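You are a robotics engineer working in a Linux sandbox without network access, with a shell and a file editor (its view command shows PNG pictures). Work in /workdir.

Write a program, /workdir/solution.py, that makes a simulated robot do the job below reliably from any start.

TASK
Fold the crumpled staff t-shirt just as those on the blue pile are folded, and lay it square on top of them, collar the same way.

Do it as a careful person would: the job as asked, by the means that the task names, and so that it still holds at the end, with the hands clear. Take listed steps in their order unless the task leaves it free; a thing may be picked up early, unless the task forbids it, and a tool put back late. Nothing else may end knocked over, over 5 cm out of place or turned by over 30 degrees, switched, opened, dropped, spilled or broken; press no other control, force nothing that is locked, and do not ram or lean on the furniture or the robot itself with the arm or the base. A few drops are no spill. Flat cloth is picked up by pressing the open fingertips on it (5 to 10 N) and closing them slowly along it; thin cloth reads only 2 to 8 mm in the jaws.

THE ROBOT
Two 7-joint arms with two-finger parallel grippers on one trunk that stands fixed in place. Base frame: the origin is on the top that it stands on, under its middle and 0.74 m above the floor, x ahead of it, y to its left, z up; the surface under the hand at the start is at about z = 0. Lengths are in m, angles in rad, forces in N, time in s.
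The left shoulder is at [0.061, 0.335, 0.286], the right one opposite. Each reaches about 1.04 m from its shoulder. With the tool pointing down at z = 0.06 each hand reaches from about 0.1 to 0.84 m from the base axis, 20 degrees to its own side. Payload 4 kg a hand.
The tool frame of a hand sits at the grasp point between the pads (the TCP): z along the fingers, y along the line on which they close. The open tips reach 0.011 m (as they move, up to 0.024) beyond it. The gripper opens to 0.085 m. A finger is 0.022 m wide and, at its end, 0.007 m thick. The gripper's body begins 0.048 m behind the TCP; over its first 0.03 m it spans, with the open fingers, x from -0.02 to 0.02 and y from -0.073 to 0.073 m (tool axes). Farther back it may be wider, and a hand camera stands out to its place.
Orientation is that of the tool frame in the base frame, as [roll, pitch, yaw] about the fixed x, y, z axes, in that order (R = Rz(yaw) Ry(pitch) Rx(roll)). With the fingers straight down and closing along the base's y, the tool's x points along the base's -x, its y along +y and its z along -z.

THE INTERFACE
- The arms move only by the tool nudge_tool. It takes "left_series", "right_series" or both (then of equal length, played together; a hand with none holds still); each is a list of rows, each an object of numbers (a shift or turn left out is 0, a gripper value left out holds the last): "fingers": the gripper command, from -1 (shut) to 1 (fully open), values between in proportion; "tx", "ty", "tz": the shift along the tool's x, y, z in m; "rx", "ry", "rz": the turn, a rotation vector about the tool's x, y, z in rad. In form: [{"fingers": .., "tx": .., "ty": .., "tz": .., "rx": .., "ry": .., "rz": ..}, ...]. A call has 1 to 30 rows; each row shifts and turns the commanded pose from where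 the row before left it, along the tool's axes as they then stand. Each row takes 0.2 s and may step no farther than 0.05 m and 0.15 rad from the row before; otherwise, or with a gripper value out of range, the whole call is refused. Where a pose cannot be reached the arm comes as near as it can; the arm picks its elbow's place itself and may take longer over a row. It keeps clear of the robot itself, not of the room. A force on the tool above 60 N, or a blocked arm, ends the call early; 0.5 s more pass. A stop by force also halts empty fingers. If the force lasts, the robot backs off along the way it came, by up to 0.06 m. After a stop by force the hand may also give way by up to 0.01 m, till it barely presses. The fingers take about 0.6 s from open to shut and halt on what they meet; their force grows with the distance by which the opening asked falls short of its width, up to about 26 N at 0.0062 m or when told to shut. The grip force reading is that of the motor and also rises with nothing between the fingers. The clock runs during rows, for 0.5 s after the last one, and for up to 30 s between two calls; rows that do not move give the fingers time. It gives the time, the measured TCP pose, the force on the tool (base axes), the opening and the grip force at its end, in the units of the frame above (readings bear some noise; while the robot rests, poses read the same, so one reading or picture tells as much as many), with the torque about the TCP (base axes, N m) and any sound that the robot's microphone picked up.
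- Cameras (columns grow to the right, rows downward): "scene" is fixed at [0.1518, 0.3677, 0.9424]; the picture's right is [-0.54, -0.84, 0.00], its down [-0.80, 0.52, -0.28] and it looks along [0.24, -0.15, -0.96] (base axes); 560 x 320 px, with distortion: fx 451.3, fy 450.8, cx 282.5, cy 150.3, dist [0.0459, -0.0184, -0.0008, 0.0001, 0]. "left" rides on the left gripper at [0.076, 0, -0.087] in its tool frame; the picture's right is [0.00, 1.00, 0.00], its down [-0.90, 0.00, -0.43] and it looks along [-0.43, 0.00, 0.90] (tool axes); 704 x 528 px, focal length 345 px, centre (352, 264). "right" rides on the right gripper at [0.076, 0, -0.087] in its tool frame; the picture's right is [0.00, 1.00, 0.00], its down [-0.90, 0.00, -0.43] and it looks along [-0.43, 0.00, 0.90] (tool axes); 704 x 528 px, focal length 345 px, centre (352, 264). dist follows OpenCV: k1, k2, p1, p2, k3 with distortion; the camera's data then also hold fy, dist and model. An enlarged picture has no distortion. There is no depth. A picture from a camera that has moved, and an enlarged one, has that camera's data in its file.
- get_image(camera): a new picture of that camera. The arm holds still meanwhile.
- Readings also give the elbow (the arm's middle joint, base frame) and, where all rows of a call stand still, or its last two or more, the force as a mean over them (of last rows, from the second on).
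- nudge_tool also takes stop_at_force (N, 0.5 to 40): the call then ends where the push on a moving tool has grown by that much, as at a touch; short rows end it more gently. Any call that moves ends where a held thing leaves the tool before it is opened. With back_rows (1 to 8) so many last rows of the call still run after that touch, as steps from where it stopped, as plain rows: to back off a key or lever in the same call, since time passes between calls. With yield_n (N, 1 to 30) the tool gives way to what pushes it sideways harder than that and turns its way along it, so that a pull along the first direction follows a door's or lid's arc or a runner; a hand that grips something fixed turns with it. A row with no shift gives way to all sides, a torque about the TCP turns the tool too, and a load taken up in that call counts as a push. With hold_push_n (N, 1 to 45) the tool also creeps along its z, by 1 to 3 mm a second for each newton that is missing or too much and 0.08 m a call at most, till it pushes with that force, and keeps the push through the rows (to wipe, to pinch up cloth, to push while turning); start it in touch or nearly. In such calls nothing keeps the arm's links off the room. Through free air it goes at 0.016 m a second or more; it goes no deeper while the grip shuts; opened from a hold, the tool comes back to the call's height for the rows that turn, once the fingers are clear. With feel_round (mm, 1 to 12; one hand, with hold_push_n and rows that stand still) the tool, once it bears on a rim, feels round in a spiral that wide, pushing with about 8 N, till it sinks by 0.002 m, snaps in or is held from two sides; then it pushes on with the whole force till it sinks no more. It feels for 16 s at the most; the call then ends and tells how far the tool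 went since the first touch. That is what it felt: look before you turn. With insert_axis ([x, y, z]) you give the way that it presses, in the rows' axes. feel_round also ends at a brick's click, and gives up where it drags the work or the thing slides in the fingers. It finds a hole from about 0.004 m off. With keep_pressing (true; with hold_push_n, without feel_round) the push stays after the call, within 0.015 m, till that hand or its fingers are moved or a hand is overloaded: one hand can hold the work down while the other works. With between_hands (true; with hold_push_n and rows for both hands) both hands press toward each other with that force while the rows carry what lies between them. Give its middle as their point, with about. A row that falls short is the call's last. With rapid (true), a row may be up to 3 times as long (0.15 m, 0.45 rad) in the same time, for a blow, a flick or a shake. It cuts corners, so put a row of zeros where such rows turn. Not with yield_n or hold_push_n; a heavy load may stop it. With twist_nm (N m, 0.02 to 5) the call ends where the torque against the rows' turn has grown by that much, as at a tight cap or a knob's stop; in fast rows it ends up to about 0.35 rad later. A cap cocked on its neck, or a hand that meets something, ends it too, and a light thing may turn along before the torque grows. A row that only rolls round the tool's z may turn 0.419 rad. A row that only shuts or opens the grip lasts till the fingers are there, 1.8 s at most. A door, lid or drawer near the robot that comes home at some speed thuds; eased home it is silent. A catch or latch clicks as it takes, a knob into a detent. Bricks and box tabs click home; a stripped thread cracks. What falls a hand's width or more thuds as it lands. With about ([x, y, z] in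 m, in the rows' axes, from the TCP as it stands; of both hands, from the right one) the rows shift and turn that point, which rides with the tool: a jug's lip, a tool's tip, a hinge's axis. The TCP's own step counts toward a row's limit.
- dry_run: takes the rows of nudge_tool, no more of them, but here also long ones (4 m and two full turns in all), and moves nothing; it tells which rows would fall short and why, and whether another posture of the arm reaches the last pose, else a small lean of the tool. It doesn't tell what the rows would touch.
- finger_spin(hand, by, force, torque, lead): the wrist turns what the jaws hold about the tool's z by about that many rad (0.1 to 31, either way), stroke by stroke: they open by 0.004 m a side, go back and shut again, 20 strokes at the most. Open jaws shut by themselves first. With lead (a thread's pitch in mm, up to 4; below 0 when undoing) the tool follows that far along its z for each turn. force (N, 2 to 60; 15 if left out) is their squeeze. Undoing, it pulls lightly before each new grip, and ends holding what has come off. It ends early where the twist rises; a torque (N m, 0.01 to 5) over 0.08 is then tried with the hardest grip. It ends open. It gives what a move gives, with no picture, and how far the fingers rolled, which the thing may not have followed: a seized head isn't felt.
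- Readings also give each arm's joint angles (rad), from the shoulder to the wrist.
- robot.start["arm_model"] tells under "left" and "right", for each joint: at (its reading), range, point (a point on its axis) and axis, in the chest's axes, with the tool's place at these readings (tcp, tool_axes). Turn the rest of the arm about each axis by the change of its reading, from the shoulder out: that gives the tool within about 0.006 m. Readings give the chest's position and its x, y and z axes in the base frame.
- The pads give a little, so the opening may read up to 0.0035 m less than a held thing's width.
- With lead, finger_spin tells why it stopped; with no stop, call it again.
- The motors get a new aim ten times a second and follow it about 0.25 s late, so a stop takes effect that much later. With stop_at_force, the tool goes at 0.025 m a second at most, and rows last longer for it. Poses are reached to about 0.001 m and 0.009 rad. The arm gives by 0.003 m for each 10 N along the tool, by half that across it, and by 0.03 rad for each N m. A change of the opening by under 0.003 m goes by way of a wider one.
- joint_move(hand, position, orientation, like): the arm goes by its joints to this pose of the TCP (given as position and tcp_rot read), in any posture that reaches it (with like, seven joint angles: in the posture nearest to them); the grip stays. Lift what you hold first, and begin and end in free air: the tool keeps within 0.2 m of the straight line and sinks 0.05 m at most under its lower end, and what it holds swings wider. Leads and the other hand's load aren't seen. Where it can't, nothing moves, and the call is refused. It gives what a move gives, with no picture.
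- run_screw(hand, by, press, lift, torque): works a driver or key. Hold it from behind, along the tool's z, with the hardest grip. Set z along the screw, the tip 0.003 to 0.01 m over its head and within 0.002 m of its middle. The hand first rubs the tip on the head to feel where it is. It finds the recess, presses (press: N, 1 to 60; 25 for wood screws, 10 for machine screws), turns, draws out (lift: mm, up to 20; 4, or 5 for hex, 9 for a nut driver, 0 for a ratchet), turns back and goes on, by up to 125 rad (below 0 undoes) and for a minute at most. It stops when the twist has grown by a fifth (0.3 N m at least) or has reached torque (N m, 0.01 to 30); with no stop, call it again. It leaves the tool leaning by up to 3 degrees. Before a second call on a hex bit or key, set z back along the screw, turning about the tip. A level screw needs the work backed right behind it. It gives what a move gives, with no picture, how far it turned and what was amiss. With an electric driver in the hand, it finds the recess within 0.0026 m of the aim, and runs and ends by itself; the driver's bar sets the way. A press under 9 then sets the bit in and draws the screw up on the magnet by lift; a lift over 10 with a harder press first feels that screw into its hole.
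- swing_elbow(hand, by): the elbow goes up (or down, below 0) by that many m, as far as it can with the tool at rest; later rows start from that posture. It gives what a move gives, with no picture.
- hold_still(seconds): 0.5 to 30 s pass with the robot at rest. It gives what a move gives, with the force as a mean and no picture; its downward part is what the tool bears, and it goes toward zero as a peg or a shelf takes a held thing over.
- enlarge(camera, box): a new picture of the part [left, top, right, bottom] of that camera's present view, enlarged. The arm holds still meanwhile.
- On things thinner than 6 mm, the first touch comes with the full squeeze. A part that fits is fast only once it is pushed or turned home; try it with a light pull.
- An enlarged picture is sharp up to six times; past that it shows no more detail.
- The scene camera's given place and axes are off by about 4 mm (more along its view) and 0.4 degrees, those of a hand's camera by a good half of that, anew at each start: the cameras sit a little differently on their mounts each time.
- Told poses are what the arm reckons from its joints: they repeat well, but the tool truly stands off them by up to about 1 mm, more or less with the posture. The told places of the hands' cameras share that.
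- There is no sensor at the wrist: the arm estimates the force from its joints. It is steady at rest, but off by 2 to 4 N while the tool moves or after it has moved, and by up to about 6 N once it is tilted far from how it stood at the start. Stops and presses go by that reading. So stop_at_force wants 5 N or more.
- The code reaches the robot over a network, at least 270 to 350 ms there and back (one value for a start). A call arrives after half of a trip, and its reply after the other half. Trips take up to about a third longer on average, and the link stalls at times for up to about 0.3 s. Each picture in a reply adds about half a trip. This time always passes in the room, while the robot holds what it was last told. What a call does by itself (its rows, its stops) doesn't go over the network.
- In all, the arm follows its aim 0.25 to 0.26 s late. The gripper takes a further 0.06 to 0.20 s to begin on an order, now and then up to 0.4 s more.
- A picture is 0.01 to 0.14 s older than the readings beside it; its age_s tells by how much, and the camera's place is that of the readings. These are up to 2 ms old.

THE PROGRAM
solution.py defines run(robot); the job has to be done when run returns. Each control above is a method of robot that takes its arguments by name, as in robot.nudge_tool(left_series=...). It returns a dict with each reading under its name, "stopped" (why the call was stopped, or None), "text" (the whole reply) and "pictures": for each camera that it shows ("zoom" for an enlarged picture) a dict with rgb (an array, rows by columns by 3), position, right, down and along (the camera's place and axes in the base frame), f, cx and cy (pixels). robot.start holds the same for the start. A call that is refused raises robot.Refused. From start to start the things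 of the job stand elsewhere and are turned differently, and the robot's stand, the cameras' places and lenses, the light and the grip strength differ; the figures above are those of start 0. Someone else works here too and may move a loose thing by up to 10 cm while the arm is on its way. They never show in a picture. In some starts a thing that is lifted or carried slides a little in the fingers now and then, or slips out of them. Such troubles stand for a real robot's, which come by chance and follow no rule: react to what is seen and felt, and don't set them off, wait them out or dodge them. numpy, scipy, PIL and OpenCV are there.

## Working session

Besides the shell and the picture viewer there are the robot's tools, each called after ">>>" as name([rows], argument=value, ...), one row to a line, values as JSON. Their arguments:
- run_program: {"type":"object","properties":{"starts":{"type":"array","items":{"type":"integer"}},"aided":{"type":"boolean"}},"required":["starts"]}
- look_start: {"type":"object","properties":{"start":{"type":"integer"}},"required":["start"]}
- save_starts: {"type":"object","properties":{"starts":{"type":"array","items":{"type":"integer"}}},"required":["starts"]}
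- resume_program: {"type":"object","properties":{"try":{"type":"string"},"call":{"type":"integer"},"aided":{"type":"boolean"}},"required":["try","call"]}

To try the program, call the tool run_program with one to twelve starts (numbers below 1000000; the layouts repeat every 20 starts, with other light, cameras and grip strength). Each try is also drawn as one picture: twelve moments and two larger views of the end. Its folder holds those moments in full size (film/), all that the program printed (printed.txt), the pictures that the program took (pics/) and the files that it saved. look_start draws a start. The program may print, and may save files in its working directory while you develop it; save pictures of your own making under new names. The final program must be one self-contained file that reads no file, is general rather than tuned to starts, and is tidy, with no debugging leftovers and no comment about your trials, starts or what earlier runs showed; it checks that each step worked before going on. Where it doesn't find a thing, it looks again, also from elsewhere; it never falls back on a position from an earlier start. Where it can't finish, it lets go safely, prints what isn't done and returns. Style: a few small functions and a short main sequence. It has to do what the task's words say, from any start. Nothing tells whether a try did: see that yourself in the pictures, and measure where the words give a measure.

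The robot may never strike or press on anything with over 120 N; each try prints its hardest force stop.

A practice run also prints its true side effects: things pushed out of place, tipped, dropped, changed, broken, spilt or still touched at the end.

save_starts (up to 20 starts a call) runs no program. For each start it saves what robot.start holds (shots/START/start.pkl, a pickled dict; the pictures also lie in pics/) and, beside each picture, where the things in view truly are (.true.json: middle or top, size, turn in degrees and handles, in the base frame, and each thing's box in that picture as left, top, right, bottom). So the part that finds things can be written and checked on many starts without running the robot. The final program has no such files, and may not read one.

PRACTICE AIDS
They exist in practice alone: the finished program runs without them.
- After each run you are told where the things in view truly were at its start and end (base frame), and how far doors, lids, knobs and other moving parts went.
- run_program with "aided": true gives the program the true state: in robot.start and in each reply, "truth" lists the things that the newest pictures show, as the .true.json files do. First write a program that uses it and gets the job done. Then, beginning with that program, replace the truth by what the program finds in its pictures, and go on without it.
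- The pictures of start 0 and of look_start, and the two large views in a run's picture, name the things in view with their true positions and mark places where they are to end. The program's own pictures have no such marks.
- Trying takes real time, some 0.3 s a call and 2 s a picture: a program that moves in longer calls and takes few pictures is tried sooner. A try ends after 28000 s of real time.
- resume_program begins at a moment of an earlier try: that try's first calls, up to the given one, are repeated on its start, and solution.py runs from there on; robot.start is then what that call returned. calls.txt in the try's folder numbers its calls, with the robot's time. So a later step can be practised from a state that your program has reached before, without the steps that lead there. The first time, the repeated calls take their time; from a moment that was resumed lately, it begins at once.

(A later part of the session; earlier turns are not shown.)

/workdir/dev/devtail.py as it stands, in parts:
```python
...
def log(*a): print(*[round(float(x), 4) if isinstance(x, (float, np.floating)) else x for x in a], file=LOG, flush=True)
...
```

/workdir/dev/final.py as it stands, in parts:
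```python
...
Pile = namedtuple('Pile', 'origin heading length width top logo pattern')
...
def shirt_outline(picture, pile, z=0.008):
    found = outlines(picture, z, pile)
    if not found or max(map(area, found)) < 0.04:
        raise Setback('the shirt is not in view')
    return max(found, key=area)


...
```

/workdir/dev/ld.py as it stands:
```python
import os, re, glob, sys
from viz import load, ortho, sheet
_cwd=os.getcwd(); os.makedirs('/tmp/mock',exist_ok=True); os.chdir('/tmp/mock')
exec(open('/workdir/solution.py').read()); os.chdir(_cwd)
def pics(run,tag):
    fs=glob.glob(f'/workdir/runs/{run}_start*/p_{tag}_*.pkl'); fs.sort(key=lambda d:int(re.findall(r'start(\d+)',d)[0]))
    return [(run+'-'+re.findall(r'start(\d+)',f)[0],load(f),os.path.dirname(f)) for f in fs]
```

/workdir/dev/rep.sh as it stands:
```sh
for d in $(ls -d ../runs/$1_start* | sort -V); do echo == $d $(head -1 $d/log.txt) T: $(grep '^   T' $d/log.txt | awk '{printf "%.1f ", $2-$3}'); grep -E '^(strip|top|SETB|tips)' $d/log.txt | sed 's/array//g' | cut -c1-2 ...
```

View /workdir/dev/o.png

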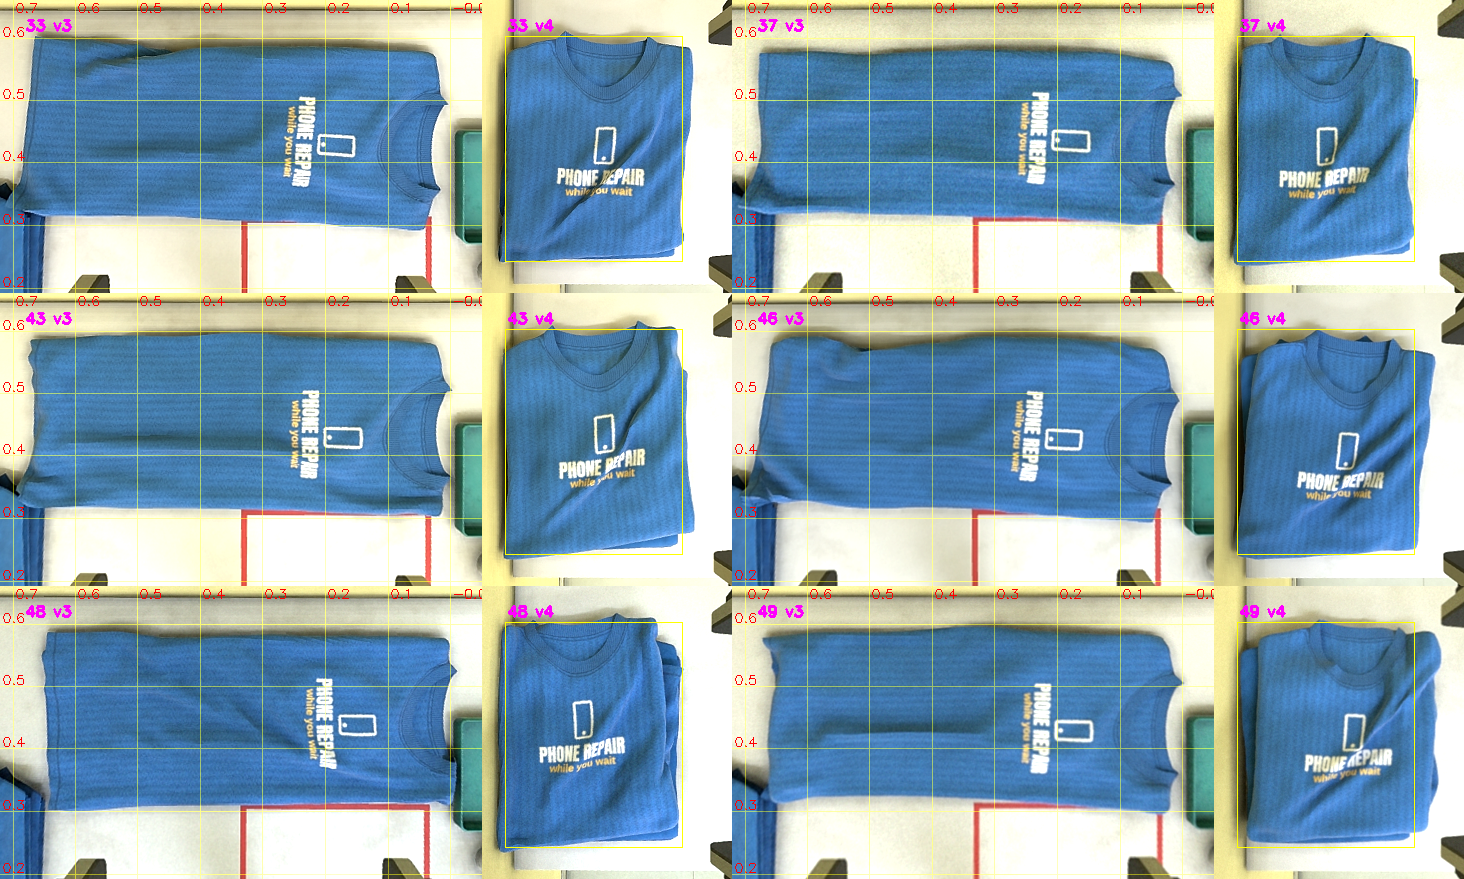

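```bash
cd /workdir/dev && for s in 49 45 42; do echo $s; sed -n '/^strip/,/pic v4/p' ../runs/020_start$s/log.txt | sed 's/q \[[^]]*\]//g' | cut -c1-200 | tail -11; done; grep -n '^K =' old/*.py; cat > t6.py <<'EOF'
from ld import *
for run in ('016','018','020'):
  for name,p,d in pics(run,'v3'):
    pl=Pile(np.array([0.014,0.801]),0,0.353,0.284,0.031,np.array([0.17,0.8]),None)
    try: o=shirt_outline(p,pl,0.012)
    except Exception as e: print(name,e); continue
    y0=o[:,1].min(); r=[]
    for dy in (0.08,0.2,0.36,0.5,0.6):
        a=o[abs(o[:,1]-y0-dy)<0.01,0]; r.append((a.min(),a.max()))
    r=np.array(r); L=open(d+'/log.txt').read()
    top=re.findall(r'^top (.*)',L,re.M); st=re.findall(r'^strip .*\), (-?[\d.]+), ',L,re.M)
    c=r.mean(1)
    print(name,'w',np.round((r[:,1]-r[:,0])*1000).astype(int),'c',np.round((c-c[2])*1000).astype(int),'near',np.round((r[:,0]-r[2,0])*1000).astype(int),'len %.3f'%(np.percentile(o[o[:,0]>0.45,1],97)-y0),st[:1],top[0].replace('array','')[:110] if top else '')
EOF
python3 t6.py
```

```text
49
  [pinch/fold_onto_pile] real 1740 t 159.9 | l [0.5722, 0.3637, 0.0296] F [-0.5, -0.9, 7.3] o 0.003  | r [0.3473, 0.368, 0.0288] F [-2.2, 0.7, 6.7] o 0.0052  
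  [fold_onto_pile/<module>] real 1859 t 163.9 | l [0.5693, 0.1153, 0.2215] F [0.6, -0.8, 1.2] o 0.0022  | r [0.3448, 0.1129, 0.2181] F [-1.5, 1.3, 0.9] o 0.0044  
  [fold_onto_pile/<module>] real 1968 t 168.6 | l [0.5696, 0.5489, 0.0841] F [1.6, 0.2, 1.3] o 0.0022  | r [0.3459, 0.5498, 0.0866] F [-1.0, 0.8, -1.5] o 0.0044  
  [fold_onto_pile/<module>] real 2042 t 171.8 | l [0.3912, 0.6995, 0.0844] F [2.0, -1.5, 0.9] o 0.0022  | r [0.2245, 0.5495, 0.0849] F [-1.4, 3.4, -0.2] o 0.0044  
  [fold_onto_pile/<module>] real 2152 t 175.0 | r [0.4021, 0.2934, 0.2352] F [-1.6, 1.9, 0.5] o 0.0851  
  [fold_onto_pile/<module>] real 2272 t 178.6 | r [0.4602, -0.0777, 0.3008] F [-1.6, 0.1, 1.4] o 0.0851  
  [fold_onto_pile/<module>] real 2405 t 181.6 | l [0.2244, 0.8451, 0.0918] F [2.0, -2.0, 0.9] o 0.0022  
  [fold_onto_pile/<module>] real 2536 t 185.1 | l [0.03, 0.9051, 0.0923] F [2.8, -1.5, 1.5] o 0.0022  
  [fold_onto_pile/<module>] real 2584 t 187.9 | l [0.1063, 0.7947, 0.2107] F [0.0, 0.4, 2.0] o 0.0847  
  [look/square_up] real 2587 t 190.0 | l [0.1904, 0.7405, 0.3903] F [-0.7, 0.3, 1.0] o 0.0847  
  pic v4
45
  [pinch/fold_onto_pile] real 1888 t 167.6 | l [0.5554, 0.3641, 0.0301] F [-1.6, -0.5, 6.6] o 0.0076  | r [0.3366, 0.3642, 0.0292] F [0.3, -2.0, 7.1] o 0.0052  
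  [fold_onto_pile/<module>] real 1965 t 171.0 | l [0.5511, 0.1113, 0.2203] F [-3.4, -1.8, -2.0] o 0.0068  | r [0.3305, 0.1123, 0.2201] F [2.0, 0.0, -0.3] o 0.0044  
  [fold_onto_pile/<module>] real 2076 t 175.0 | l [0.5509, 0.5502, 0.0844] F [-1.0, -4.5, -0.8] o 0.0068  | r [0.3328, 0.5502, 0.0841] F [2.2, -1.2, -0.3] o 0.0044  
  [fold_onto_pile/<module>] real 2209 t 177.9 | l [0.3881, 0.6968, 0.086] F [-1.7, -2.3, -2.3] o 0.006  | r [0.2247, 0.5504, 0.0845] F [0.9, -2.3, 0.6] o 0.0044  
  [fold_onto_pile/<module>] real 2330 t 181.2 | r [0.4014, 0.2938, 0.2361] F [0.1, -0.9, 0.0] o 0.0848  
  [fold_onto_pile/<module>] real 2421 t 184.2 | r [0.4586, -0.0804, 0.3011] F [-0.7, -0.4, 0.0] o 0.0848  
  [fold_onto_pile/<module>] real 2526 t 187.2 | l [0.2249, 0.8319, 0.0984] F [-0.6, -4.2, 0.4] o 0.006  
  [fold_onto_pile/<module>] real 2659 t 190.2 | l [0.0368, 0.8808, 0.0964] F [1.3, -2.3, 0.3] o 0.0056  
  [fold_onto_pile/<module>] real 2713 t 193.3 | l [0.1095, 0.7937, 0.2153] F [-2.0, -2.4, 0.0] o 0.0852  
  [look/square_up] real 2717 t 195.5 | l [0.1966, 0.7362, 0.3899] F [-1.8, -1.6, -1.5] o 0.0852  
  pic v4
42
  [pinch/fold_onto_pile] real 1753 t 162.5 | l [0.5633, 0.3498, 0.0301] F [-0.8, 0.5, 8.5] o 0.0064  | r [0.3429, 0.3531, 0.0281] F [0.5, -2.3, 7.1] o 0.0028  
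  [fold_onto_pile/<module>] real 1875 t 165.9 | l [0.5601, 0.1019, 0.2206] F [0.6, 1.5, -0.6] o 0.0064  | r [0.3395, 0.0997, 0.221] F [-1.2, -1.2, -1.3] o 0.0028  
  [fold_onto_pile/<module>] real 1976 t 170.7 | l [0.5594, 0.5494, 0.0864] F [0.1, 1.1, -0.8] o 0.0064  | r [0.3408, 0.5508, 0.0857] F [2.6, -3.2, 1.9] o 0.0028  
  [fold_onto_pile/<module>] real 2055 t 173.6 | l [0.3884, 0.6961, 0.0854] F [1.4, 0.5, -0.9] o 0.006  | r [0.2258, 0.5499, 0.0852] F [3.8, -0.6, 0.5] o 0.0028  
  [fold_onto_pile/<module>] real 2180 t 177.1 | r [0.4003, 0.2936, 0.2365] F [0.2, -1.3, -0.1] o 0.0853  
  [fold_onto_pile/<module>] real 2272 t 180.1 | r [0.4606, -0.08, 0.3006] F [0.0, -0.1, -0.3] o 0.0853  
  [fold_onto_pile/<module>] real 2408 t 183.1 | l [0.2264, 0.8438, 0.0961] F [1.8, -0.8, -0.1] o 0.006  
  [fold_onto_pile/<module>] real 2525 t 186.1 | l [0.035, 0.9072, 0.098] F [1.0, 0.1, -0.1] o 0.0043  
  [fold_onto_pile/<module>] real 2574 t 189.3 | l [0.1075, 0.797, 0.2147] F [1.2, 0.3, -0.2] o 0.0853  
  [look/square_up] real 2577 t 192.0 | l [0.1928, 0.7397, 0.3905] F [0.4, 0.6, -0.8] o 0.0853  
  pic v4
old/final_016.py:23:K = dict(slack=0.015, bias=0.012, bow=0.04, zd=0.056, a=42, s=0.012, short=0.018, gap=0.034, over=0.004, ur=0.05, dr2=0.018, unroll=0)
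old/final_018.py:23:K = dict(slack=0.0, bias=0.008, bow=0.045, zd=0.062, a=42, s=0.012, short=0.018, gap=0.034, ur=0.05, dr2=0.018, wl=-0.02, wr=-0.007, seam=0.066, hem=0.095, close=0)
016-21 w [274 270 266 259 267] c [-17  -3   0  -6   3] near [-21  -5   0  -3   3] len 0.648 ['15.0'] 0.02 0.019 -0.0481 over -0.0005 0.0355 0.0481 0.0136 ridge 1.6336 [0.01  0.048] (12.0, 0.9704503)
016-22 w [279 273 265 263 252] c [-5 -6  0 -3 -9] near [-12 -10   0  -2  -3] len 0.675 ['-92.0'] 0.019 0.015 -0.0082 over -0.0035 0.0125 0.0284 0.0022 ridge 8.7662 [ 0.008 -0.012] (7.5, 0.90053695)
016-24 w [299 300 285 286 281] c [-16  -8   0   1   0] near [-23 -15   0   0   3] len 0.660 ['-95.5'] 0.019 0.055 -0.0255 over 0.0054 0.0183 0.0482 0.009 ridge 5.3942 [ 0.016 -0.038] (6.5, 0.92784345)
016-25 w [297 292 287 284 284] c [-8 -3  0 -1  0] near [-13  -5   0   1   2] len 0.671 ['-90.0'] 0.02 0.023 -0.0231 over -0.0025 0.0165 0.0231 0.0105 ridge 5.197 [ 0.016 -0.024] (12.0, 0.9120354)
016-26 w [288 294 293 283 258] c [ -9  -6   0  -6 -14] near [-7 -6  0 -1  3] len 0.674 ['-93.5'] 0.059 0.0031 -0.0289 over -0.0018 0.0318 0.0307 -0.0005 ridge 2.3729 [ 0.018 -0.04 ] (8.5, 0.95770234)
016-27 w [311 298 284 284 279] c [-15  -2   0  -5  -5] near [-28  -9   0  -5  -2] len 0.683 ['-84.5'] 0.008 0.0003 -0.0407 over 0.0004 0.0242 0.0436 0.0105 ridge 3.044 [0.002 0.   ] (13.5, 0.94387203)
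016-28 w [278 284 276 259 225] c [ -8   1   0  -4 -13] near [-9 -2  0  5 13] len 0.711 ['-77.0'] 0.028 0.022 0.0044 over -0.0029 0.0249 0.0232 0.0174 ridge 8.0356 [ 0.006 -0.04 ] (18.5, 0.9511698)
016-30 w [285 291 283 285 285] c [ 0 -3  0  4  4] near [-1 -7  0  3  3] len 0.684 ['-84.0'] 0.057 0.01 -0.0295 over -0.0012 0.0356 0.0295 0.0116 ridge 5.7327 [0.01 0.05] (10.5, 0.8885311)
016-31 w [310 284 276 270 277] c [-6 -7  0  5 17] near [-23 -11   0   8  17] len 0.666 ['-86.0'] 0.009 -0.0036 -0.0245 over 0.0057 0.0297 0.0442 0.0105 ridge 1.3011 [0.004 0.026] (8.0, 0.92660475)
016-32 w [278 289 289 273 260] c [-13 -13   0  -8 -18] near [ -7 -13   0   1  -4] len 0.678 ['-90.0'] 0.021 0.0045 -0.0373 over -0.0034 0.0352 0.0397 -0.0025 ridge 8.1044 [ 0.002 -0.012] (7.5, 0.9349544)
018-33 w [264 272 258 242 258] c [  2   9   0 -14  -9] near [ 0  2  0 -6 -9] len 0.676 ['-86.5'] 0.009 0.015 -0.0056 over 0.0003 0.0256 0.0193 0.0046 ridge 8.6784 [-0.012  0.022] (5.5, 0.9448133)
018-34 w [276 275 276 272 275] c [-8 -2  0 -3 -7] near [-8 -1  0 -1 -6] len 0.673 ['-90.0'] 0.016 -0.0042 -0.001 over 0.0058 0.0165 0.0029 0.014 ridge 3.7039 [ 0.004 -0.012] (3.5, 0.96865416)
018-35 w [263 258 269 270 255] c [ -3   0   0  -1 -11] near [ 0  6  0 -2 -4] len 0.685 ['-88.0'] 0.02 0.0002 0.0098 over 0.0036 0.0219 0.001 0.0108 ridge 3.0125 [0.018 0.02 ] (3.0, 0.9627113)
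018-36 w [274 268 264 251 250] c [ -5  -2   0  -9 -10] near [-10  -4   0  -3  -3] len 0.680 ['-90.0'] 0.018 -0.0068 0.006 over 0.0104 0.0233 -0.0013 0.017 ridge 3.7832 [0.02  0.024] (5.5, 0.95657796)
018-37 w [271 273 262 247 271] c [ -4  -1   0 -11  -1] near [-8 -6  0 -3 -5] len 0.675 ['-90.0'] -0.0137 -0.0014 -0.0153 over 0.0144 0.0001 0.0484 -0.0006 ridge 7.1817 [-0.016 -0.024] (-1.5, 0.9339291)
018-38 w [276 265 263 250 258] c [-19  -6   0  -1  -1] near [-26  -6   0   6   1] len 0.652 ['-90.0'] 0.028 0.0038 -0.0138 over -0.0031 0.035 0.0263 -0.0005 ridge 3.4287 [0.02  0.002] (6.5, 0.933733)
018-39 w [263 259 274 275 270] c [ -2  -1   0  -6 -10] near [ 4  6  0 -7 -8] len 0.668 ['-88.0'] 0.019 -0.0024 -0.0139 over 0.0043 0.0241 0.0153 0.0002 ridge 5.5465 [ 0.018 -0.002] (10.5, 0.9302011)
018-41 w [267 267 274 268 256] c [  0   0   0  -9 -18] near [ 4  4  0 -5 -9] len 0.676 ['-86.5'] 0.039 0.0034 -0.0012 over -0.0014 0.0346 0.0092 0.0065 ridge 3.8571 [0.03  0.006] (17.5, 0.90833044)
018-47 w [265 269 261 244 243] c [-9 -4  0 -3 -5] near [-12  -8   0   5   3] len 0.660 ['-96.0'] 0.0041 0.0004 0.0059 over 0.0015 0.014 0.0123 0.0095 ridge 3.3003 [ 0.004 -0.01 ] (-1.5, 0.9472102)
018-48 w [277 270 260 244 264] c [-2  1  0 -8  0] near [-10  -4   0   0  -2] len 0.668 ['-90.0'] 0.0037 -0.0008 0.0083 over 0.0015 0.0091 0.0161 0.0178 ridge 9.6398 [0.    0.008] (9.5, 0.89027405)
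018-50 w [277 274 286 276 264] c [  1   3   0  -3 -11] near [6 9 0 2 0] len 0.681 ['-86.5'] 0.022 0.01 -0.0154 over -0.0028 0.0341 0.0244 -0.0011 ridge 2.8464 [ 0.04  -0.012] (12.0, 0.9184466)
018-52 w [271 271 262 247 237] c [  7  10   0 -10 -18] near [ 2  6  0 -2 -6] len 0.665 ['-85.5'] 0.022 0.0021 0.0041 over -0.0001 0.0235 0.0143 0.0225 ridge 7.1762 [-0.002  0.012] (16.5, 0.89806193)
020-33 w [284 280 275 271 280] c [-9 -3  0  6  9] near [-14  -6   0   8   6] len 0.667 ['-95.0'] [ 0.011  -0.1451  0.013   0.0173  5.4025] over 0.0013 0.0173 0.0171 0.013 [ 0.006 -0.014] (0.0, 0.9511571)
020-37 w [269 264 263 252 256] c [-11  -2   0  -2   1] near [-14  -3   0   3   4] len 0.671 ['-93.5'] [ 0.0039 -0.1373  0.0011  0.0092  5.1107] over 0.0092 0.0078 0.0075 0.013 [0.    0.002] (3.0, 0.9421996)
020-38 w [275 270 258 254 247] c [-13  -6   0   0  -2] near [-21 -12   0   2   4] len 0.663 ['-95.0'] [ 0.0069 -0.1323  0.0002  0.0131  3.1074] over 0.0066 0.0131 0.0054 0.0156 [0.004 0.014] (0.0, 0.9411905)
020-42 w [266 274 268 265 278] c [-11  -3   0   2  13] near [-10  -6   0   4   8] len 0.674 ['-94.0'] [ 0.0043 -0.1406 -0.0005  0.0119  3.336 ] over 0.0119 0.0108 0.0028 0.0184 [-0.002  0.   ] (2.0, 0.95135874)
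020-43 w [274 277 280 275 269] c [-10  -7   0  -2  -2] near [-7 -5  0  1  3] len 0.668 ['-90.0'] [ 0.018  -0.1582  0.007   0.017   5.9068] over 0.0084 0.017 0.0153 0.0095 [ 0.012 -0.014] (10.5, 0.91913533)
020-45 w [268 270 267 273 274] c [-16 -10   0   3   5] near [-17 -11   0   0   2] len 0.677 ['-94.0'] [-0.0057 -0.1575  0.0344  0.0362  2.8035] over 0.0074 -0.0021 0.0362 -0.0006 [-0.014 -0.026] (-2.0, 0.9404841)
020-46 w [283 281 263 254 261] c [-12  -4   0  -7   9] near [-22 -13   0  -2  10] len 0.661 ['-94.5'] [-0.0011 -0.1447  0.0257  0.0361  5.7797] over 0.0096 0.0076 0.0361 0.0112 [-0.014 -0.024] (0.0, 0.93404853)
020-48 w [265 264 269 273 284] c [ 2  2  0  1 -2] near [ 4  5  0 -1 -9] len 0.660 ['-88.0'] [ 0.018  -0.1327 -0.0093  0.0204  2.3291] over 0.0131 0.0204 -0.0031 0.0211 [0.022 0.02 ] (7.0, 0.9427867)
020-49 w [281 273 271 258 265] c [-16 -10   0  -3  -7] near [-22 -11   0   3  -4] len 0.655 ['-92.5'] [ 0.011  -0.1606  0.0337  0.0448  4.271 ] over -0.0017 0.0113 0.0448 -0.0018 [ 0.008 -0.032] (6.5, 0.92093503)
020-51 w [272 268 269 258 251] c [-9 -5  0 -2 -7] near [-11  -4   0   4   2] len 0.660 ['-90.0'] [ 0.018  -0.145  -0.0077  0.0194  4.02  ] over 0.0089 0.0194 0.0024 0.0188 [0.006 0.024] (6.0, 0.9499561)
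020-53 w [274 285 265 255 258] c [-24  -9   0   8   7] near [-28 -19   0  13  11] len 0.666 ['-96.0'] [ 0.0057 -0.1653  0.0445  0.0575  3.2624] over -0.0028 0.0151 0.0575 -0.0013 [-0.032 -0.072] (2.5, 0.8698134)
```

```bash
cd /workdir/dev && cat > t7.py <<'EOF'
import glob,re
for run in ('016','018','020'):
  for d in sorted(glob.glob(f'/workdir/runs/{run}_start*')):
    L=open(d+'/log.txt').read()
    if '\nstrip' not in L or '\ntop' not in L: continue
    seg=L[L.rindex('\nstrip'):]; seg=seg[:seg.index('\ntop')+200]
    lo=[float(x) for x in re.findall(r'\| l \[[^]]*\] F \[[^]]*\] o ([\d.]+)',seg)]; ro=[float(x) for x in re.findall(r'\| r \[[^]]*\] F \[[^]]*\] o ([\d.]+)',seg)]
    lp=re.findall(r'\| l \[([^]]*)\] F \[[^]]*\] o ([\d.]+)',seg); first=[p for p,o in lp if float(o)<0.015][0]
    st=re.findall(r'strip ([\d.]+) ([\d.]+) ([\d.]+)',seg)[0]
    over=re.findall(r'over (\S+) (\S+) (\S+) (\S+)',seg)[0]
    print(d.split('/')[-1],st,'L',first,[round(x*1e3,1) for x in lo if x<0.015],'R',[round(x*1e3,1) for x in ro if x<0.015][:2],over[2:])
EOF
python3 t7.py
```

```text
016_start21 ('0.3895', '0.3228', '0.5888') L 0.5693, 0.3915, 0.0296 [6.8, 4.2, 2.7, 2.7, 2.7] R [7.2, 4.2] ('0.0481', '0.0136')
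016_start22 ('0.3484', '0.3272', '0.594') L 0.5731, 0.3489, 0.0301 [2.9, 2.9, 2.9, 2.9, 2.3] R [5.6, 3.2] ('0.0284', '0.0022')
016_start24 ('0.3552', '0.3214', '0.6066') L 0.5845, 0.3551, 0.0304 [2.7, 2.7, 2.7, 2.7, 2.7] R [4.3, 4.3] ('0.0482', '0.009')
016_start25 ('0.3505', '0.3182', '0.6064') L 0.586, 0.3505, 0.03 [4.5, 3.5, 3.5, 3.5, 4.0] R [4.7, 3.2] ('0.0231', '0.0105')
016_start26 ('0.3376', '0.3187', '0.6125') L 0.5951, 0.3375, 0.028 [3.9, 3.1, 3.1, 2.9, 3.1] R [3.6, 2.3] ('0.0307', '-0.0005')
016_start27 ('0.35', '0.3135', '0.5986') L 0.5797, 0.3508, 0.0289 [6.1, 3.2, 3.2, 3.2, 3.2] R [3.2, 3.2] ('0.0436', '0.0105')
016_start28 ('0.363', '0.312', '0.5883') L 0.5662, 0.364, 0.0293 [3.6, 2.0, 2.0, 2.0, 2.0] R [4.0, 3.6] ('0.0232', '0.0174')
016_start30 ('0.3677', '0.3093', '0.5941') L 0.5729, 0.3681, 0.028 [4.1, 2.0, 2.0, 2.0, 2.4] R [4.8, 3.2] ('0.0295', '0.0116')
016_start31 ('0.3778', '0.3034', '0.5808') L 0.559, 0.3785, 0.03 [6.6, 2.8, 2.8, 2.8, 2.8] R [2.8, 2.8] ('0.0442', '0.0105')
016_start32 ('0.3303', '0.3212', '0.6112') L 0.5907, 0.3292, 0.0284 [2.0, 2.0, 2.0, 2.0, 2.0] R [4.4, 4.0] ('0.0397', '-0.0025')
018_start33 ('0.3511', '0.3153', '0.5767') L 0.5561, 0.3524, 0.0281 [3.8, 2.6, 2.6, 2.6, 2.6, 2.6] R [5.1, 3.2] ('0.0193', '0.0046')
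018_start34 ('0.3526', '0.3085', '0.5849') L 0.5629, 0.3528, 0.0295 [6.8, 3.2, 3.2, 3.2, 3.2, 3.2] R [4.0, 2.4] ('0.0029', '0.014')
018_start35 ('0.3557', '0.3071', '0.5776') L 0.5563, 0.3576, 0.0301 [4.8, 4.5, 4.5, 4.5, 4.5, 4.0] R [2.4, 2.4] ('0.001', '0.0108')
018_start36 ('0.3585', '0.3127', '0.5776') L 0.5552, 0.3596, 0.0315 [7.0, 5.2, 5.2, 4.8, 4.8, 4.8] R [4.8, 4.4] ('-0.0013', '0.017')
018_start37 ('0.332', '0.3134', '0.5786') L 0.5576, 0.3317, 0.0294 [4.3, 3.6, 3.6, 3.6, 3.6, 3.6] R [6.0, 4.3] ('0.0484', '-0.0006')
018_start38 ('0.3535', '0.3094', '0.5726') L 0.5493, 0.3533, 0.0298 [1.9, 1.9, 1.9, 1.9, 1.9, 1.9] R [4.3, 4.0] ('0.0263', '-0.0005')
018_start39 ('0.3526', '0.3041', '0.5804') L 0.5589, 0.353, 0.0287 [2.0, 2.0, 2.0, 2.0, 2.0, 2.0] R [3.2, 3.2] ('0.0153', '0.0002')
018_start41 ('0.3463', '0.3057', '0.58') L 0.5585, 0.3472, 0.0291 [2.0, 2.0, 2.0, 2.0, 2.0, 2.0] R [4.4, 4.4] ('0.0092', '0.0065')
018_start47 ('0.3646', '0.3116', '0.5728') L 0.5512, 0.364, 0.0291 [4.8, 4.4, 4.4, 4.4, 4.4, 3.2] R [4.8, 4.4] ('0.0123', '0.0095')
018_start48 ('0.3276', '0.3092', '0.5724') L 0.5514, 0.327, 0.0298 [4.3, 4.1, 4.1, 4.1, 4.1, 4.1] R [4.1, 4.1] ('0.0161', '0.0178')
018_start50 ('0.3616', '0.3017', '0.5882') L 0.5661, 0.3625, 0.0286 [1.5, 1.5, 1.5, 1.5, 1.5, 1.5] R [4.0, 4.0] ('0.0244', '-0.0011')
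018_start52 ('0.3078', '0.3106', '0.5746') L 0.5521, 0.3079, 0.0314 [6.5, 2.9, 2.9, 2.5, 2.5, 2.5, 0.0] R [2.1, 2.1] ('0.0143', '0.0225')
020_start33 ('0.3694', '0.308', '0.5829') L 0.5618, 0.3708, 0.0306 [4.5, 2.6, 2.6, 2.6, 2.6, 2.6] R [4.5, 3.8] ('0.0171', '0.013')
020_start37 ('0.3638', '0.3135', '0.5781') L 0.5566, 0.3637, 0.0293 [8.0, 7.6, 7.1, 7.1, 7.1, 6.9] R [6.4, 3.2] ('0.0075', '0.013')
020_start38 ('0.3599', '0.3105', '0.5703') L 0.5478, 0.3599, 0.0302 [7.9, 6.7, 6.7, 6.5, 6.5, 6.5] R [4.8, 4.3] ('0.0054', '0.0156')
020_start42 ('0.3505', '0.3154', '0.5845') L 0.5633, 0.3498, 0.0301 [6.4, 6.4, 6.4, 6.0, 6.0, 4.3] R [2.8, 2.8] ('0.0028', '0.0184')
020_start43 ('0.3617', '0.3147', '0.5952') L 0.5756, 0.3624, 0.0296 [7.6, 7.2, 7.2, 6.8, 6.5, 6.5] R [4.6, 4.2] ('0.0153', '0.0095')
020_start45 ('0.3625', '0.3082', '0.5771') L 0.5554, 0.3641, 0.0301 [7.6, 6.8, 6.8, 6.0, 6.0, 5.6] R [5.2, 4.4] ('0.0362', '-0.0006')
020_start46 ('0.3689', '0.3159', '0.5853') L 0.5637, 0.3694, 0.03 [6.0, 3.6, 3.6, 3.6, 3.6, 3.2] R [4.1, 4.1] ('0.0361', '0.0112')
020_start48 ('0.3496', '0.3095', '0.579') L 0.5576, 0.3495, 0.0302 [6.7, 5.9, 5.9, 4.9, 4.9, 4.3] R [3.2, 3.2] ('-0.0031', '0.0211')
020_start49 ('0.3641', '0.3204', '0.5938') L 0.5722, 0.3637, 0.0296 [3.0, 2.2, 2.2, 2.2, 2.2, 2.2] R [5.2, 4.4] ('0.0448', '-0.0018')
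020_start51 ('0.3341', '0.3136', '0.583') L 0.5624, 0.3337, 0.0297 [5.3, 3.3, 3.3, 3.3, 3.3, 3.3] R [2.6, 2.6] ('0.0024', '0.0188')
020_start53 ('0.3715', '0.3145', '0.5863') L 0.5665, 0.3722, 0.0297 [4.9, 3.0, 3.0, 3.0, 3.0, 3.4] R [2.7, 2.3] ('0.0575', '-0.0013')
```

```bash
cd /workdir/dev && cat > t8.py <<'EOF'
import glob,re
for run in ('016','018','020'):
  for d in sorted(glob.glob(f'/workdir/runs/{run}_start*')):
    L=open(d+'/log.txt').read()
    if '\ntop' not in L: continue
    parts=L.split('\ntop')[1:]
    for i,seg in enumerate(parts[:-1]):
        t=[int(x) for x in re.findall(r'real (\d+)',seg)]; lp=re.findall(r'\| l \[([^]]*)\] F \[[^]]*\] o ([\d.]+)',seg)
        held=[(p,o) for p,o in lp if float(o)<0.015]
        if not held or float(held[0][0].split(',')[0])>0.12: continue
        lg=lambda s:re.findall(r'\[([^]]*)\] \((\S+),',s.split('\n')[0])[-1]
        print(d.split('/')[-1],i,[b-a for a,b in zip(t,t[1:])],held[0],held[-1],lg(seg),'->',lg(parts[i+1]))
EOF
python3 t8.py; python3 t4.py 018 'v4,v4b,v4c' 50,39,41 0.0013 1
```

```text
016_start21 0 [18, 386, 65, 39, 48] ('0.0645, 0.6382, 0.0345', '0.0046') ('0.0548, 0.6348, 0.0456', '0.0046') ('0.01  0.048', '12.0') -> ('0.01  0.032', '10.5')
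016_start21 1 [20, 333, 55, 33, 24] ('0.0628, 0.6509, 0.0629', '0.0053') ('0.0454, 0.6469, 0.072', '0.0049') ('0.01  0.032', '10.5') -> ('0.002 0.024', '4.0')
016_start22 0 [28, 382, 77, 52, 17] ('0.0713, 0.6679, 0.0718', '0.0049') ('0.0612, 0.6639, 0.082', '0.004') (' 0.008 -0.012', '7.5') -> (' 0.004 -0.016', '0.0')
016_start22 1 [27, 307, 74, 42, 14] ('0.067, 0.6675, 0.0721', '0.0059') ('0.0515, 0.6625, 0.0826', '0.0032') (' 0.004 -0.016', '0.0') -> ('-0.008 -0.024', '-7.5')
016_start24 0 [37, 173, 75, 54, 15] ('0.0706, 0.651, 0.0655', '0.0041') ('0.0609, 0.6479, 0.0756', '0.0035') (' 0.016 -0.038', '6.5') -> (' 0.004 -0.054', '-3.0')
016_start25 0 [31, 359, 83, 58, 5] ('0.0691, 0.6593, 0.071', '0.0053') ('0.0577, 0.6546, 0.0806', '0.0047') (' 0.016 -0.024', '12.0') -> (' 0.008 -0.034', '2.0')
016_start27 1 [38, 151, 58, 38, 4] ('0.0543, 0.6606, 0.0685', '0.0032') ('0.0438, 0.6568, 0.0785', '0.0032') ('-0.006 -0.018', '5.5') -> ('-0.016 -0.024', '0.0')
016_start27 2 [17, 263, 53, 33, 6] ('0.0741, 0.6462, 0.0463', '0.0025') ('0.042, 0.6464, 0.0582', '0.0022') ('-0.016 -0.024', '0.0') -> ('-0.04 -0.05', '-8.0')
016_start28 0 [29, 241, 63, 56, 9] ('0.0737, 0.6869, 0.0716', '0.0032') ('0.0656, 0.6832, 0.0819', '0.0032') (' 0.006 -0.04 ', '18.5') -> ('-0.014 -0.056', '14.5')
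016_start30 0 [26, 370, 115, 53, 6] ('0.1061, 0.6525, 0.0692', '0.0069') ('0.0542, 0.6487, 0.0798', '0.006') ('0.01 0.05', '10.5') -> ('0.004 0.042', '6.5')
016_start30 1 [28, 359, 55, 36, 9] ('0.0673, 0.6583, 0.0703', '0.0084') ('0.0467, 0.6534, 0.0813', '0.0069') ('0.004 0.042', '6.5') -> ('-0.006  0.038', '0.0')
016_start31 0 [25, 313, 64, 47, 3] ('0.0612, 0.6553, 0.0693', '0.0056') ('0.0449, 0.6508, 0.0795', '0.0053') ('0.004 0.026', '8.0') -> ('0.002 0.022', '6.0')
016_start31 1 [21, 125, 85, 67, 15] ('0.0749, 0.6603, 0.0694', '0.0032') ('0.0423, 0.6547, 0.0799', '0.0032') ('0.002 0.022', '6.0') -> ('-0.016  0.008', '-2.5')
016_start32 0 [22, 174, 58, 36, 288, 77, 56, 15] ('0.0697, 0.6421, 0.065', '0.0') ('0.0547, 0.6423, 0.0791', '0.0044') (' 0.002 -0.012', '7.5') -> ('-0.008 -0.018', '0.0')
016_start32 1 [21, 437, 76, 49, 16] ('0.0595, 0.6412, 0.0634', '0.0052') ('0.0474, 0.6383, 0.0745', '0.0044') ('-0.008 -0.018', '0.0') -> ('-0.018 -0.024', '-5.5')
018_start33 0 [16, 99, 120, 24, 24, 6] ('0.0587, 0.6743, 0.0728', '0.0045') ('0.0483, 0.6733, 0.0832', '0.0038') ('-0.012  0.022', '5.5') -> ('-0.014  0.02 ', '3.5')
018_start34 0 [15, 39, 92, 26, 25, 9] ('0.0634, 0.6787, 0.0716', '0.0052') ('0.0502, 0.6783, 0.081', '0.0028') (' 0.004 -0.012', '3.5') -> ('-0.008 -0.014', '-3.0')
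018_start35 0 [13, 36, 36, 35, 18, 4] ('0.0645, 0.689, 0.071', '0.0035') ('0.0486, 0.6874, 0.0786', '0.0032') ('0.018 0.02 ', '3.0') -> ('0.01  0.018', '-2.0')
018_start36 0 [22, 43, 122, 31, 22, 6] ('0.0617, 0.6853, 0.0721', '0.003') ('0.0488, 0.6845, 0.0818', '0.0022') ('0.02  0.024', '5.5') -> ('0.016 0.022', '2.5')
018_start38 0 [13, 28, 45, 34, 28, 5] ('0.0743, 0.6701, 0.0703', '0.0019') ('0.051, 0.6707, 0.0799', '0.0019') ('0.02  0.002', '6.5') -> (' 0.01  -0.002', '-2.0')
018_start39 0 [18, 65, 67, 63, 49, 5] ('0.0661, 0.6691, 0.0702', '0.0036') ('0.051, 0.6688, 0.0804', '0.0036') (' 0.018 -0.002', '10.5') -> (' 0.012 -0.006', '3.0')
018_start41 0 [15, 40, 148, 52, 22, 3] ('0.0829, 0.6828, 0.0724', '0.0048') ('0.0484, 0.6822, 0.0823', '0.0032') ('0.03  0.006', '17.5') -> (' 0.014 -0.006', '1.5')
018_start48 0 [15, 48, 47, 45, 23, 6] ('0.0513, 0.6858, 0.0718', '0.0032') ('0.0413, 0.6849, 0.0825', '0.0032') ('0.    0.008', '9.5') -> ('-0.006  0.002', '0.0')
018_start50 0 [16, 88, 69, 46, 16, 8] ('0.0693, 0.6687, 0.0731', '0.0061') ('0.0542, 0.67, 0.0837', '0.0055') (' 0.04  -0.012', '12.0') -> (' 0.02  -0.042', '8.5')
018_start50 1 [8, 26, 20, 19, 21, 4] ('0.0495, 0.6703, 0.0735', '0.0065') ('0.0393, 0.6701, 0.0828', '0.0065') (' 0.02  -0.042', '8.5') -> (' 0.016 -0.044', '3.5')
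018_start52 0 [14, 42, 139, 31, 27, 3] ('0.0716, 0.6824, 0.0698', '0.0061') ('0.0545, 0.6811, 0.0791', '0.0032') ('-0.002  0.012', '16.5') -> ('-0.008  0.006', '7.5')
020_start33 0 [26, 79, 200, 71, 52, 3] ('0.0518, 0.6823, 0.0722', '0.0061') ('0.041, 0.6824, 0.0822', '0.0032') (' 0.006 -0.014', '0.0') -> ('-0.002 -0.016', '-7.5')
020_start37 0 [19, 61, 126, 58, 43, 4] ('0.0515, 0.6871, 0.0702', '0.0032') ('0.0416, 0.6867, 0.08', '0.0032') ('0.    0.002', '3.0') -> ('-0.004  0.   ', '0.0')
020_start37 1 [21, 78, 146, 38, 28, 6] ('0.0728, 0.6911, 0.0735', '0.0069') ('0.0511, 0.6906, 0.0828', '0.0064') ('-0.004  0.   ', '0.0') -> ('-0.018 -0.002', '-11.0')
020_start38 0 [25, 133, 322, 33, 18, 6] ('0.0488, 0.6914, 0.0716', '0.0048') ('0.0396, 0.6923, 0.0817', '0.0043') ('0.004 0.014', '0.0') -> ('-0.034 -0.018', '0.0')
020_start42 0 [19, 201, 295, 35, 28, 3] ('0.0483, 0.6847, 0.0701', '0.0041') ('0.0387, 0.6833, 0.08', '0.0036') ('-0.002  0.   ', '2.0') -> ('-0.008 -0.002', '-3.0')
020_start43 0 [25, 176, 140, 39, 25, 3] ('0.0637, 0.6737, 0.0715', '0.0042') ('0.0489, 0.672, 0.0813', '0.0023') (' 0.012 -0.014', '10.5') -> (' 0.002 -0.018', '0.0')
020_start46 1 [19, 43, 129, 34, 25, 4] ('0.0477, 0.6815, 0.0711', '0.0041') ('0.038, 0.6807, 0.0809', '0.0024') ('-0.002 -0.006', '-5.0') -> ('-0.012 -0.014', '-7.5')
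020_start48 0 [19, 52, 248, 78, 52, 5] ('0.0624, 0.6903, 0.0722', '0.0059') ('0.0474, 0.6896, 0.083', '0.0027') ('0.022 0.02 ', '7.0') -> ('0.016 0.016', '0.0')
020_start51 0 [19, 57, 225, 43, 34, 47, 57, 36, 25, 3] ('0.0611, 0.6787, 0.0701', '0.0007') ('0.0502, 0.6839, 0.0815', '0.002') ('0.006 0.024', '6.0') -> ('0.   0.02', '0.0')
```

View /workdir/dev/o.png

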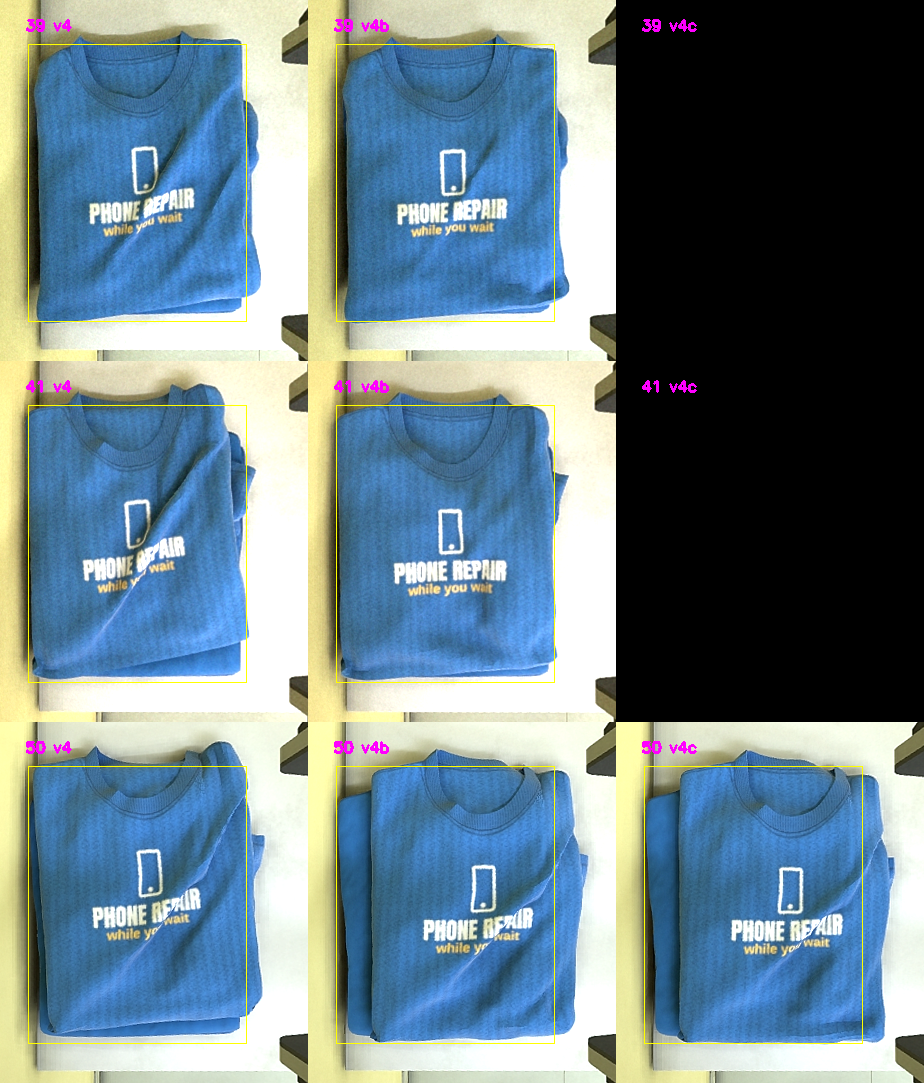

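```bash
cd /workdir/dev && python3 t4.py 018 'v4,h4,v4b,h4b' 50 0.0013 1; for r in 018 020; do for d in ../runs/${r}_start*; do echo $d $(grep -E '^moved' $d/log.txt | awk '{printf "%s ", $3}') $(grep '^again' $d/log.txt); done; done; sed -n '/pic v4$/,/pic v4c/p' ../runs/018_start50/log.txt | sed 's/q \[[^]]*\]//g' | cut -c1-170
```

```text
../runs/018_start33 0.0893 0.0274 0.0577 0.1582 0.0361 again [0.1477 0.7987] 1.5 0.9981
../runs/018_start34 0.0691 0.0455 0.0446 0.1455 0.0259 again [0.1476 0.7974] 0.0 0.9973
../runs/018_start35 0.0972 0.0206 0.0124 0.1294 0.028 again [0.1477 0.7951] 0.0 0.999
../runs/018_start36 0.1081 0.0276 0.0261 0.1715 0.0334 again [0.145 0.7978] 0.0 0.9977
../runs/018_start37 0.0905 0.0263 0.0573 0.1449 again [0.1477 0.801 ] 1.5 0.9981
../runs/018_start38 0.1076 0.0388 0.0546 0.1635 0.0201 again [0.1473 0.7954] 0.0 0.9988
../runs/018_start39 0.0941 0.0435 0.0415 0.1548 0.0263 again [0.1441 0.7982] 1.5 0.9981
../runs/018_start41 0.0794 0.0226 0.0293 0.1351 0.0141 again [0.1442 0.8007] 0.0 0.9996
../runs/018_start47 0.0717 0.0341 0.0615 0.1433 again [0.1481 0.8031] 1.5 0.9982
../runs/018_start48 0.0843 0.0452 0.0484 0.1569 0.0427 again [0.146 0.799] 1.5 0.9981
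../runs/018_start50 0.0847 0.0409 0.0543 0.1185 0.129 0.0362 0.0304 again [0.1475 0.8008] 1.5 0.9981
../runs/018_start52 0.1008 0.053 0.1028 0.1711 0.031 again [0.1487 0.7994] 1.5 0.9982
../runs/020_start33 0.0914 0.0335 0.0508 0.1442 0.0199 again [0.1416 0.8029] 0.0 0.9989
../runs/020_start37 0.0882 0.0729 0.0428 0.1392 0.0407 0.0247 0.1628 again [0.1475 0.8011] 1.5 0.998
../runs/020_start38 0.0999 0.0666 0.0607 0.1695 0.0495 0.1479 0.1845 again [0.1435 0.7992] 0.0 0.9987
../runs/020_start42 0.0809 0.045 0.0358 0.1387 0.026 again [0.1471 0.7991] 0.0 0.9985
../runs/020_start43 0.076 0.0353 0.0256 0.1446 0.0289 again [0.1453 0.8013] 1.5 0.9976
../runs/020_start44 0.078 0.0414 0.0234
../runs/020_start45 0.0865 0.0489 0.0437 0.1037 0.122 0.129 0.1813 again [0.1496 0.796 ] 0.0 0.9986
../runs/020_start46 0.0784 0.0272 0.0203 0.1584 0.1484 0.0346 0.1451 again [0.1448 0.7997] 1.5 0.9979
../runs/020_start48 0.0842 0.1085 0.0508 0.1426 0.038 again [0.146 0.7991] 0.0 0.9982
../runs/020_start49 0.0708 0.0728 0.0452 0.1734 0.1515 0.1901 0.2676 again [0.1459 0.7984] 1.5 0.9982
../runs/020_start51 0.0951 0.0752 0.0266 0.161 0.0235 again [0.1438 0.7985] 0.0 0.9985
../runs/020_start53 0.0773 0.0222 0.0163 0.1492 0.1731 0.1672 0.1757 again [0.141 0.8047] 0.0 0.9982
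  pic v4
edge -0.0936 0.0039 [0.022] [0.02] 0.02
edge 0.0936 0.0052 [0.01] [0.0136] 0.0136
top 0.022 0.01 -0.0154 over -0.0028 0.0341 0.0244 -0.0011 ridge 2.8464 [ 0.04  -0.012] (12.0, 0.9184466)
  [pinch/square_up] real 2765 t 229.4 | l [0.0706, 0.6704, 0.1742] F [-0.2, -3.6, 1.4] o 0.0424  
  pic h4
moved 3595 0.0362
  [pinch/square_up] real 2781 t 231.7 | l [0.0719, 0.6691, 0.0735] F [-0.4, -4.5, 5.6] o 0.0424  
  [pinch/square_up] real 2869 t 234.0 | l [0.0703, 0.6692, 0.0715] F [-2.2, -3.5, 6.7] o 0.0213  
  [pinch/square_up] real 2938 t 235.7 | l [0.0693, 0.6687, 0.0731] F [-3.3, -6.8, 8.1] o 0.0061  
  [square_up/<module>] real 2984 t 237.3 | l [0.0542, 0.67, 0.0837] F [-0.7, -2.1, -0.4] o 0.0055  
  [square_up/<module>] real 3000 t 238.9 | l [0.0543, 0.6695, 0.1239] F [-0.6, -2.0, -0.2] o 0.0256  
  [look/square_up] real 3008 t 241.4 | l [0.1962, 0.7422, 0.3894] F [-0.1, -3.1, 1.3] o 0.0851  
  pic v4b
edge -0.0936 -0.0007 [] [] 0.008
edge 0.0936 0.0012 [] [] 0.0085
top -0.0007 0.0012 -0.0218 over 0.0035 0.0271 0.0445 -0.0012 ridge 3.3211 [ 0.02  -0.042] (8.5, 0.9144573)
  [pinch/square_up] real 3014 t 245.0 | l [0.0484, 0.6695, 0.1725] F [-2.5, -2.2, 2.2] o 0.042  
  pic h4b
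moved 3588 0.0304
  [pinch/square_up] real 3022 t 247.4 | l [0.0491, 0.6701, 0.0749] F [1.2, -1.6, 4.8] o 0.0424  
  [pinch/square_up] real 3048 t 249.8 | l [0.0501, 0.6705, 0.0741] F [1.9, -3.1, 5.8] o 0.0199  
  [pinch/square_up] real 3068 t 251.4 | l [0.0495, 0.6703, 0.0735] F [2.3, -2.5, 5.2] o 0.0065  
  [square_up/<module>] real 3087 t 252.9 | l [0.0393, 0.6701, 0.0828] F [0.5, -0.8, 3.1] o 0.0065  
  [square_up/<module>] real 3108 t 254.4 | l [0.0391, 0.6691, 0.1236] F [0.6, -1.1, 0.9] o 0.0256  
  [look/square_up] real 3112 t 256.8 | l [0.1944, 0.742, 0.3897] F [-0.7, -1.6, 2.1] o 0.0851  
  pic v4c
```

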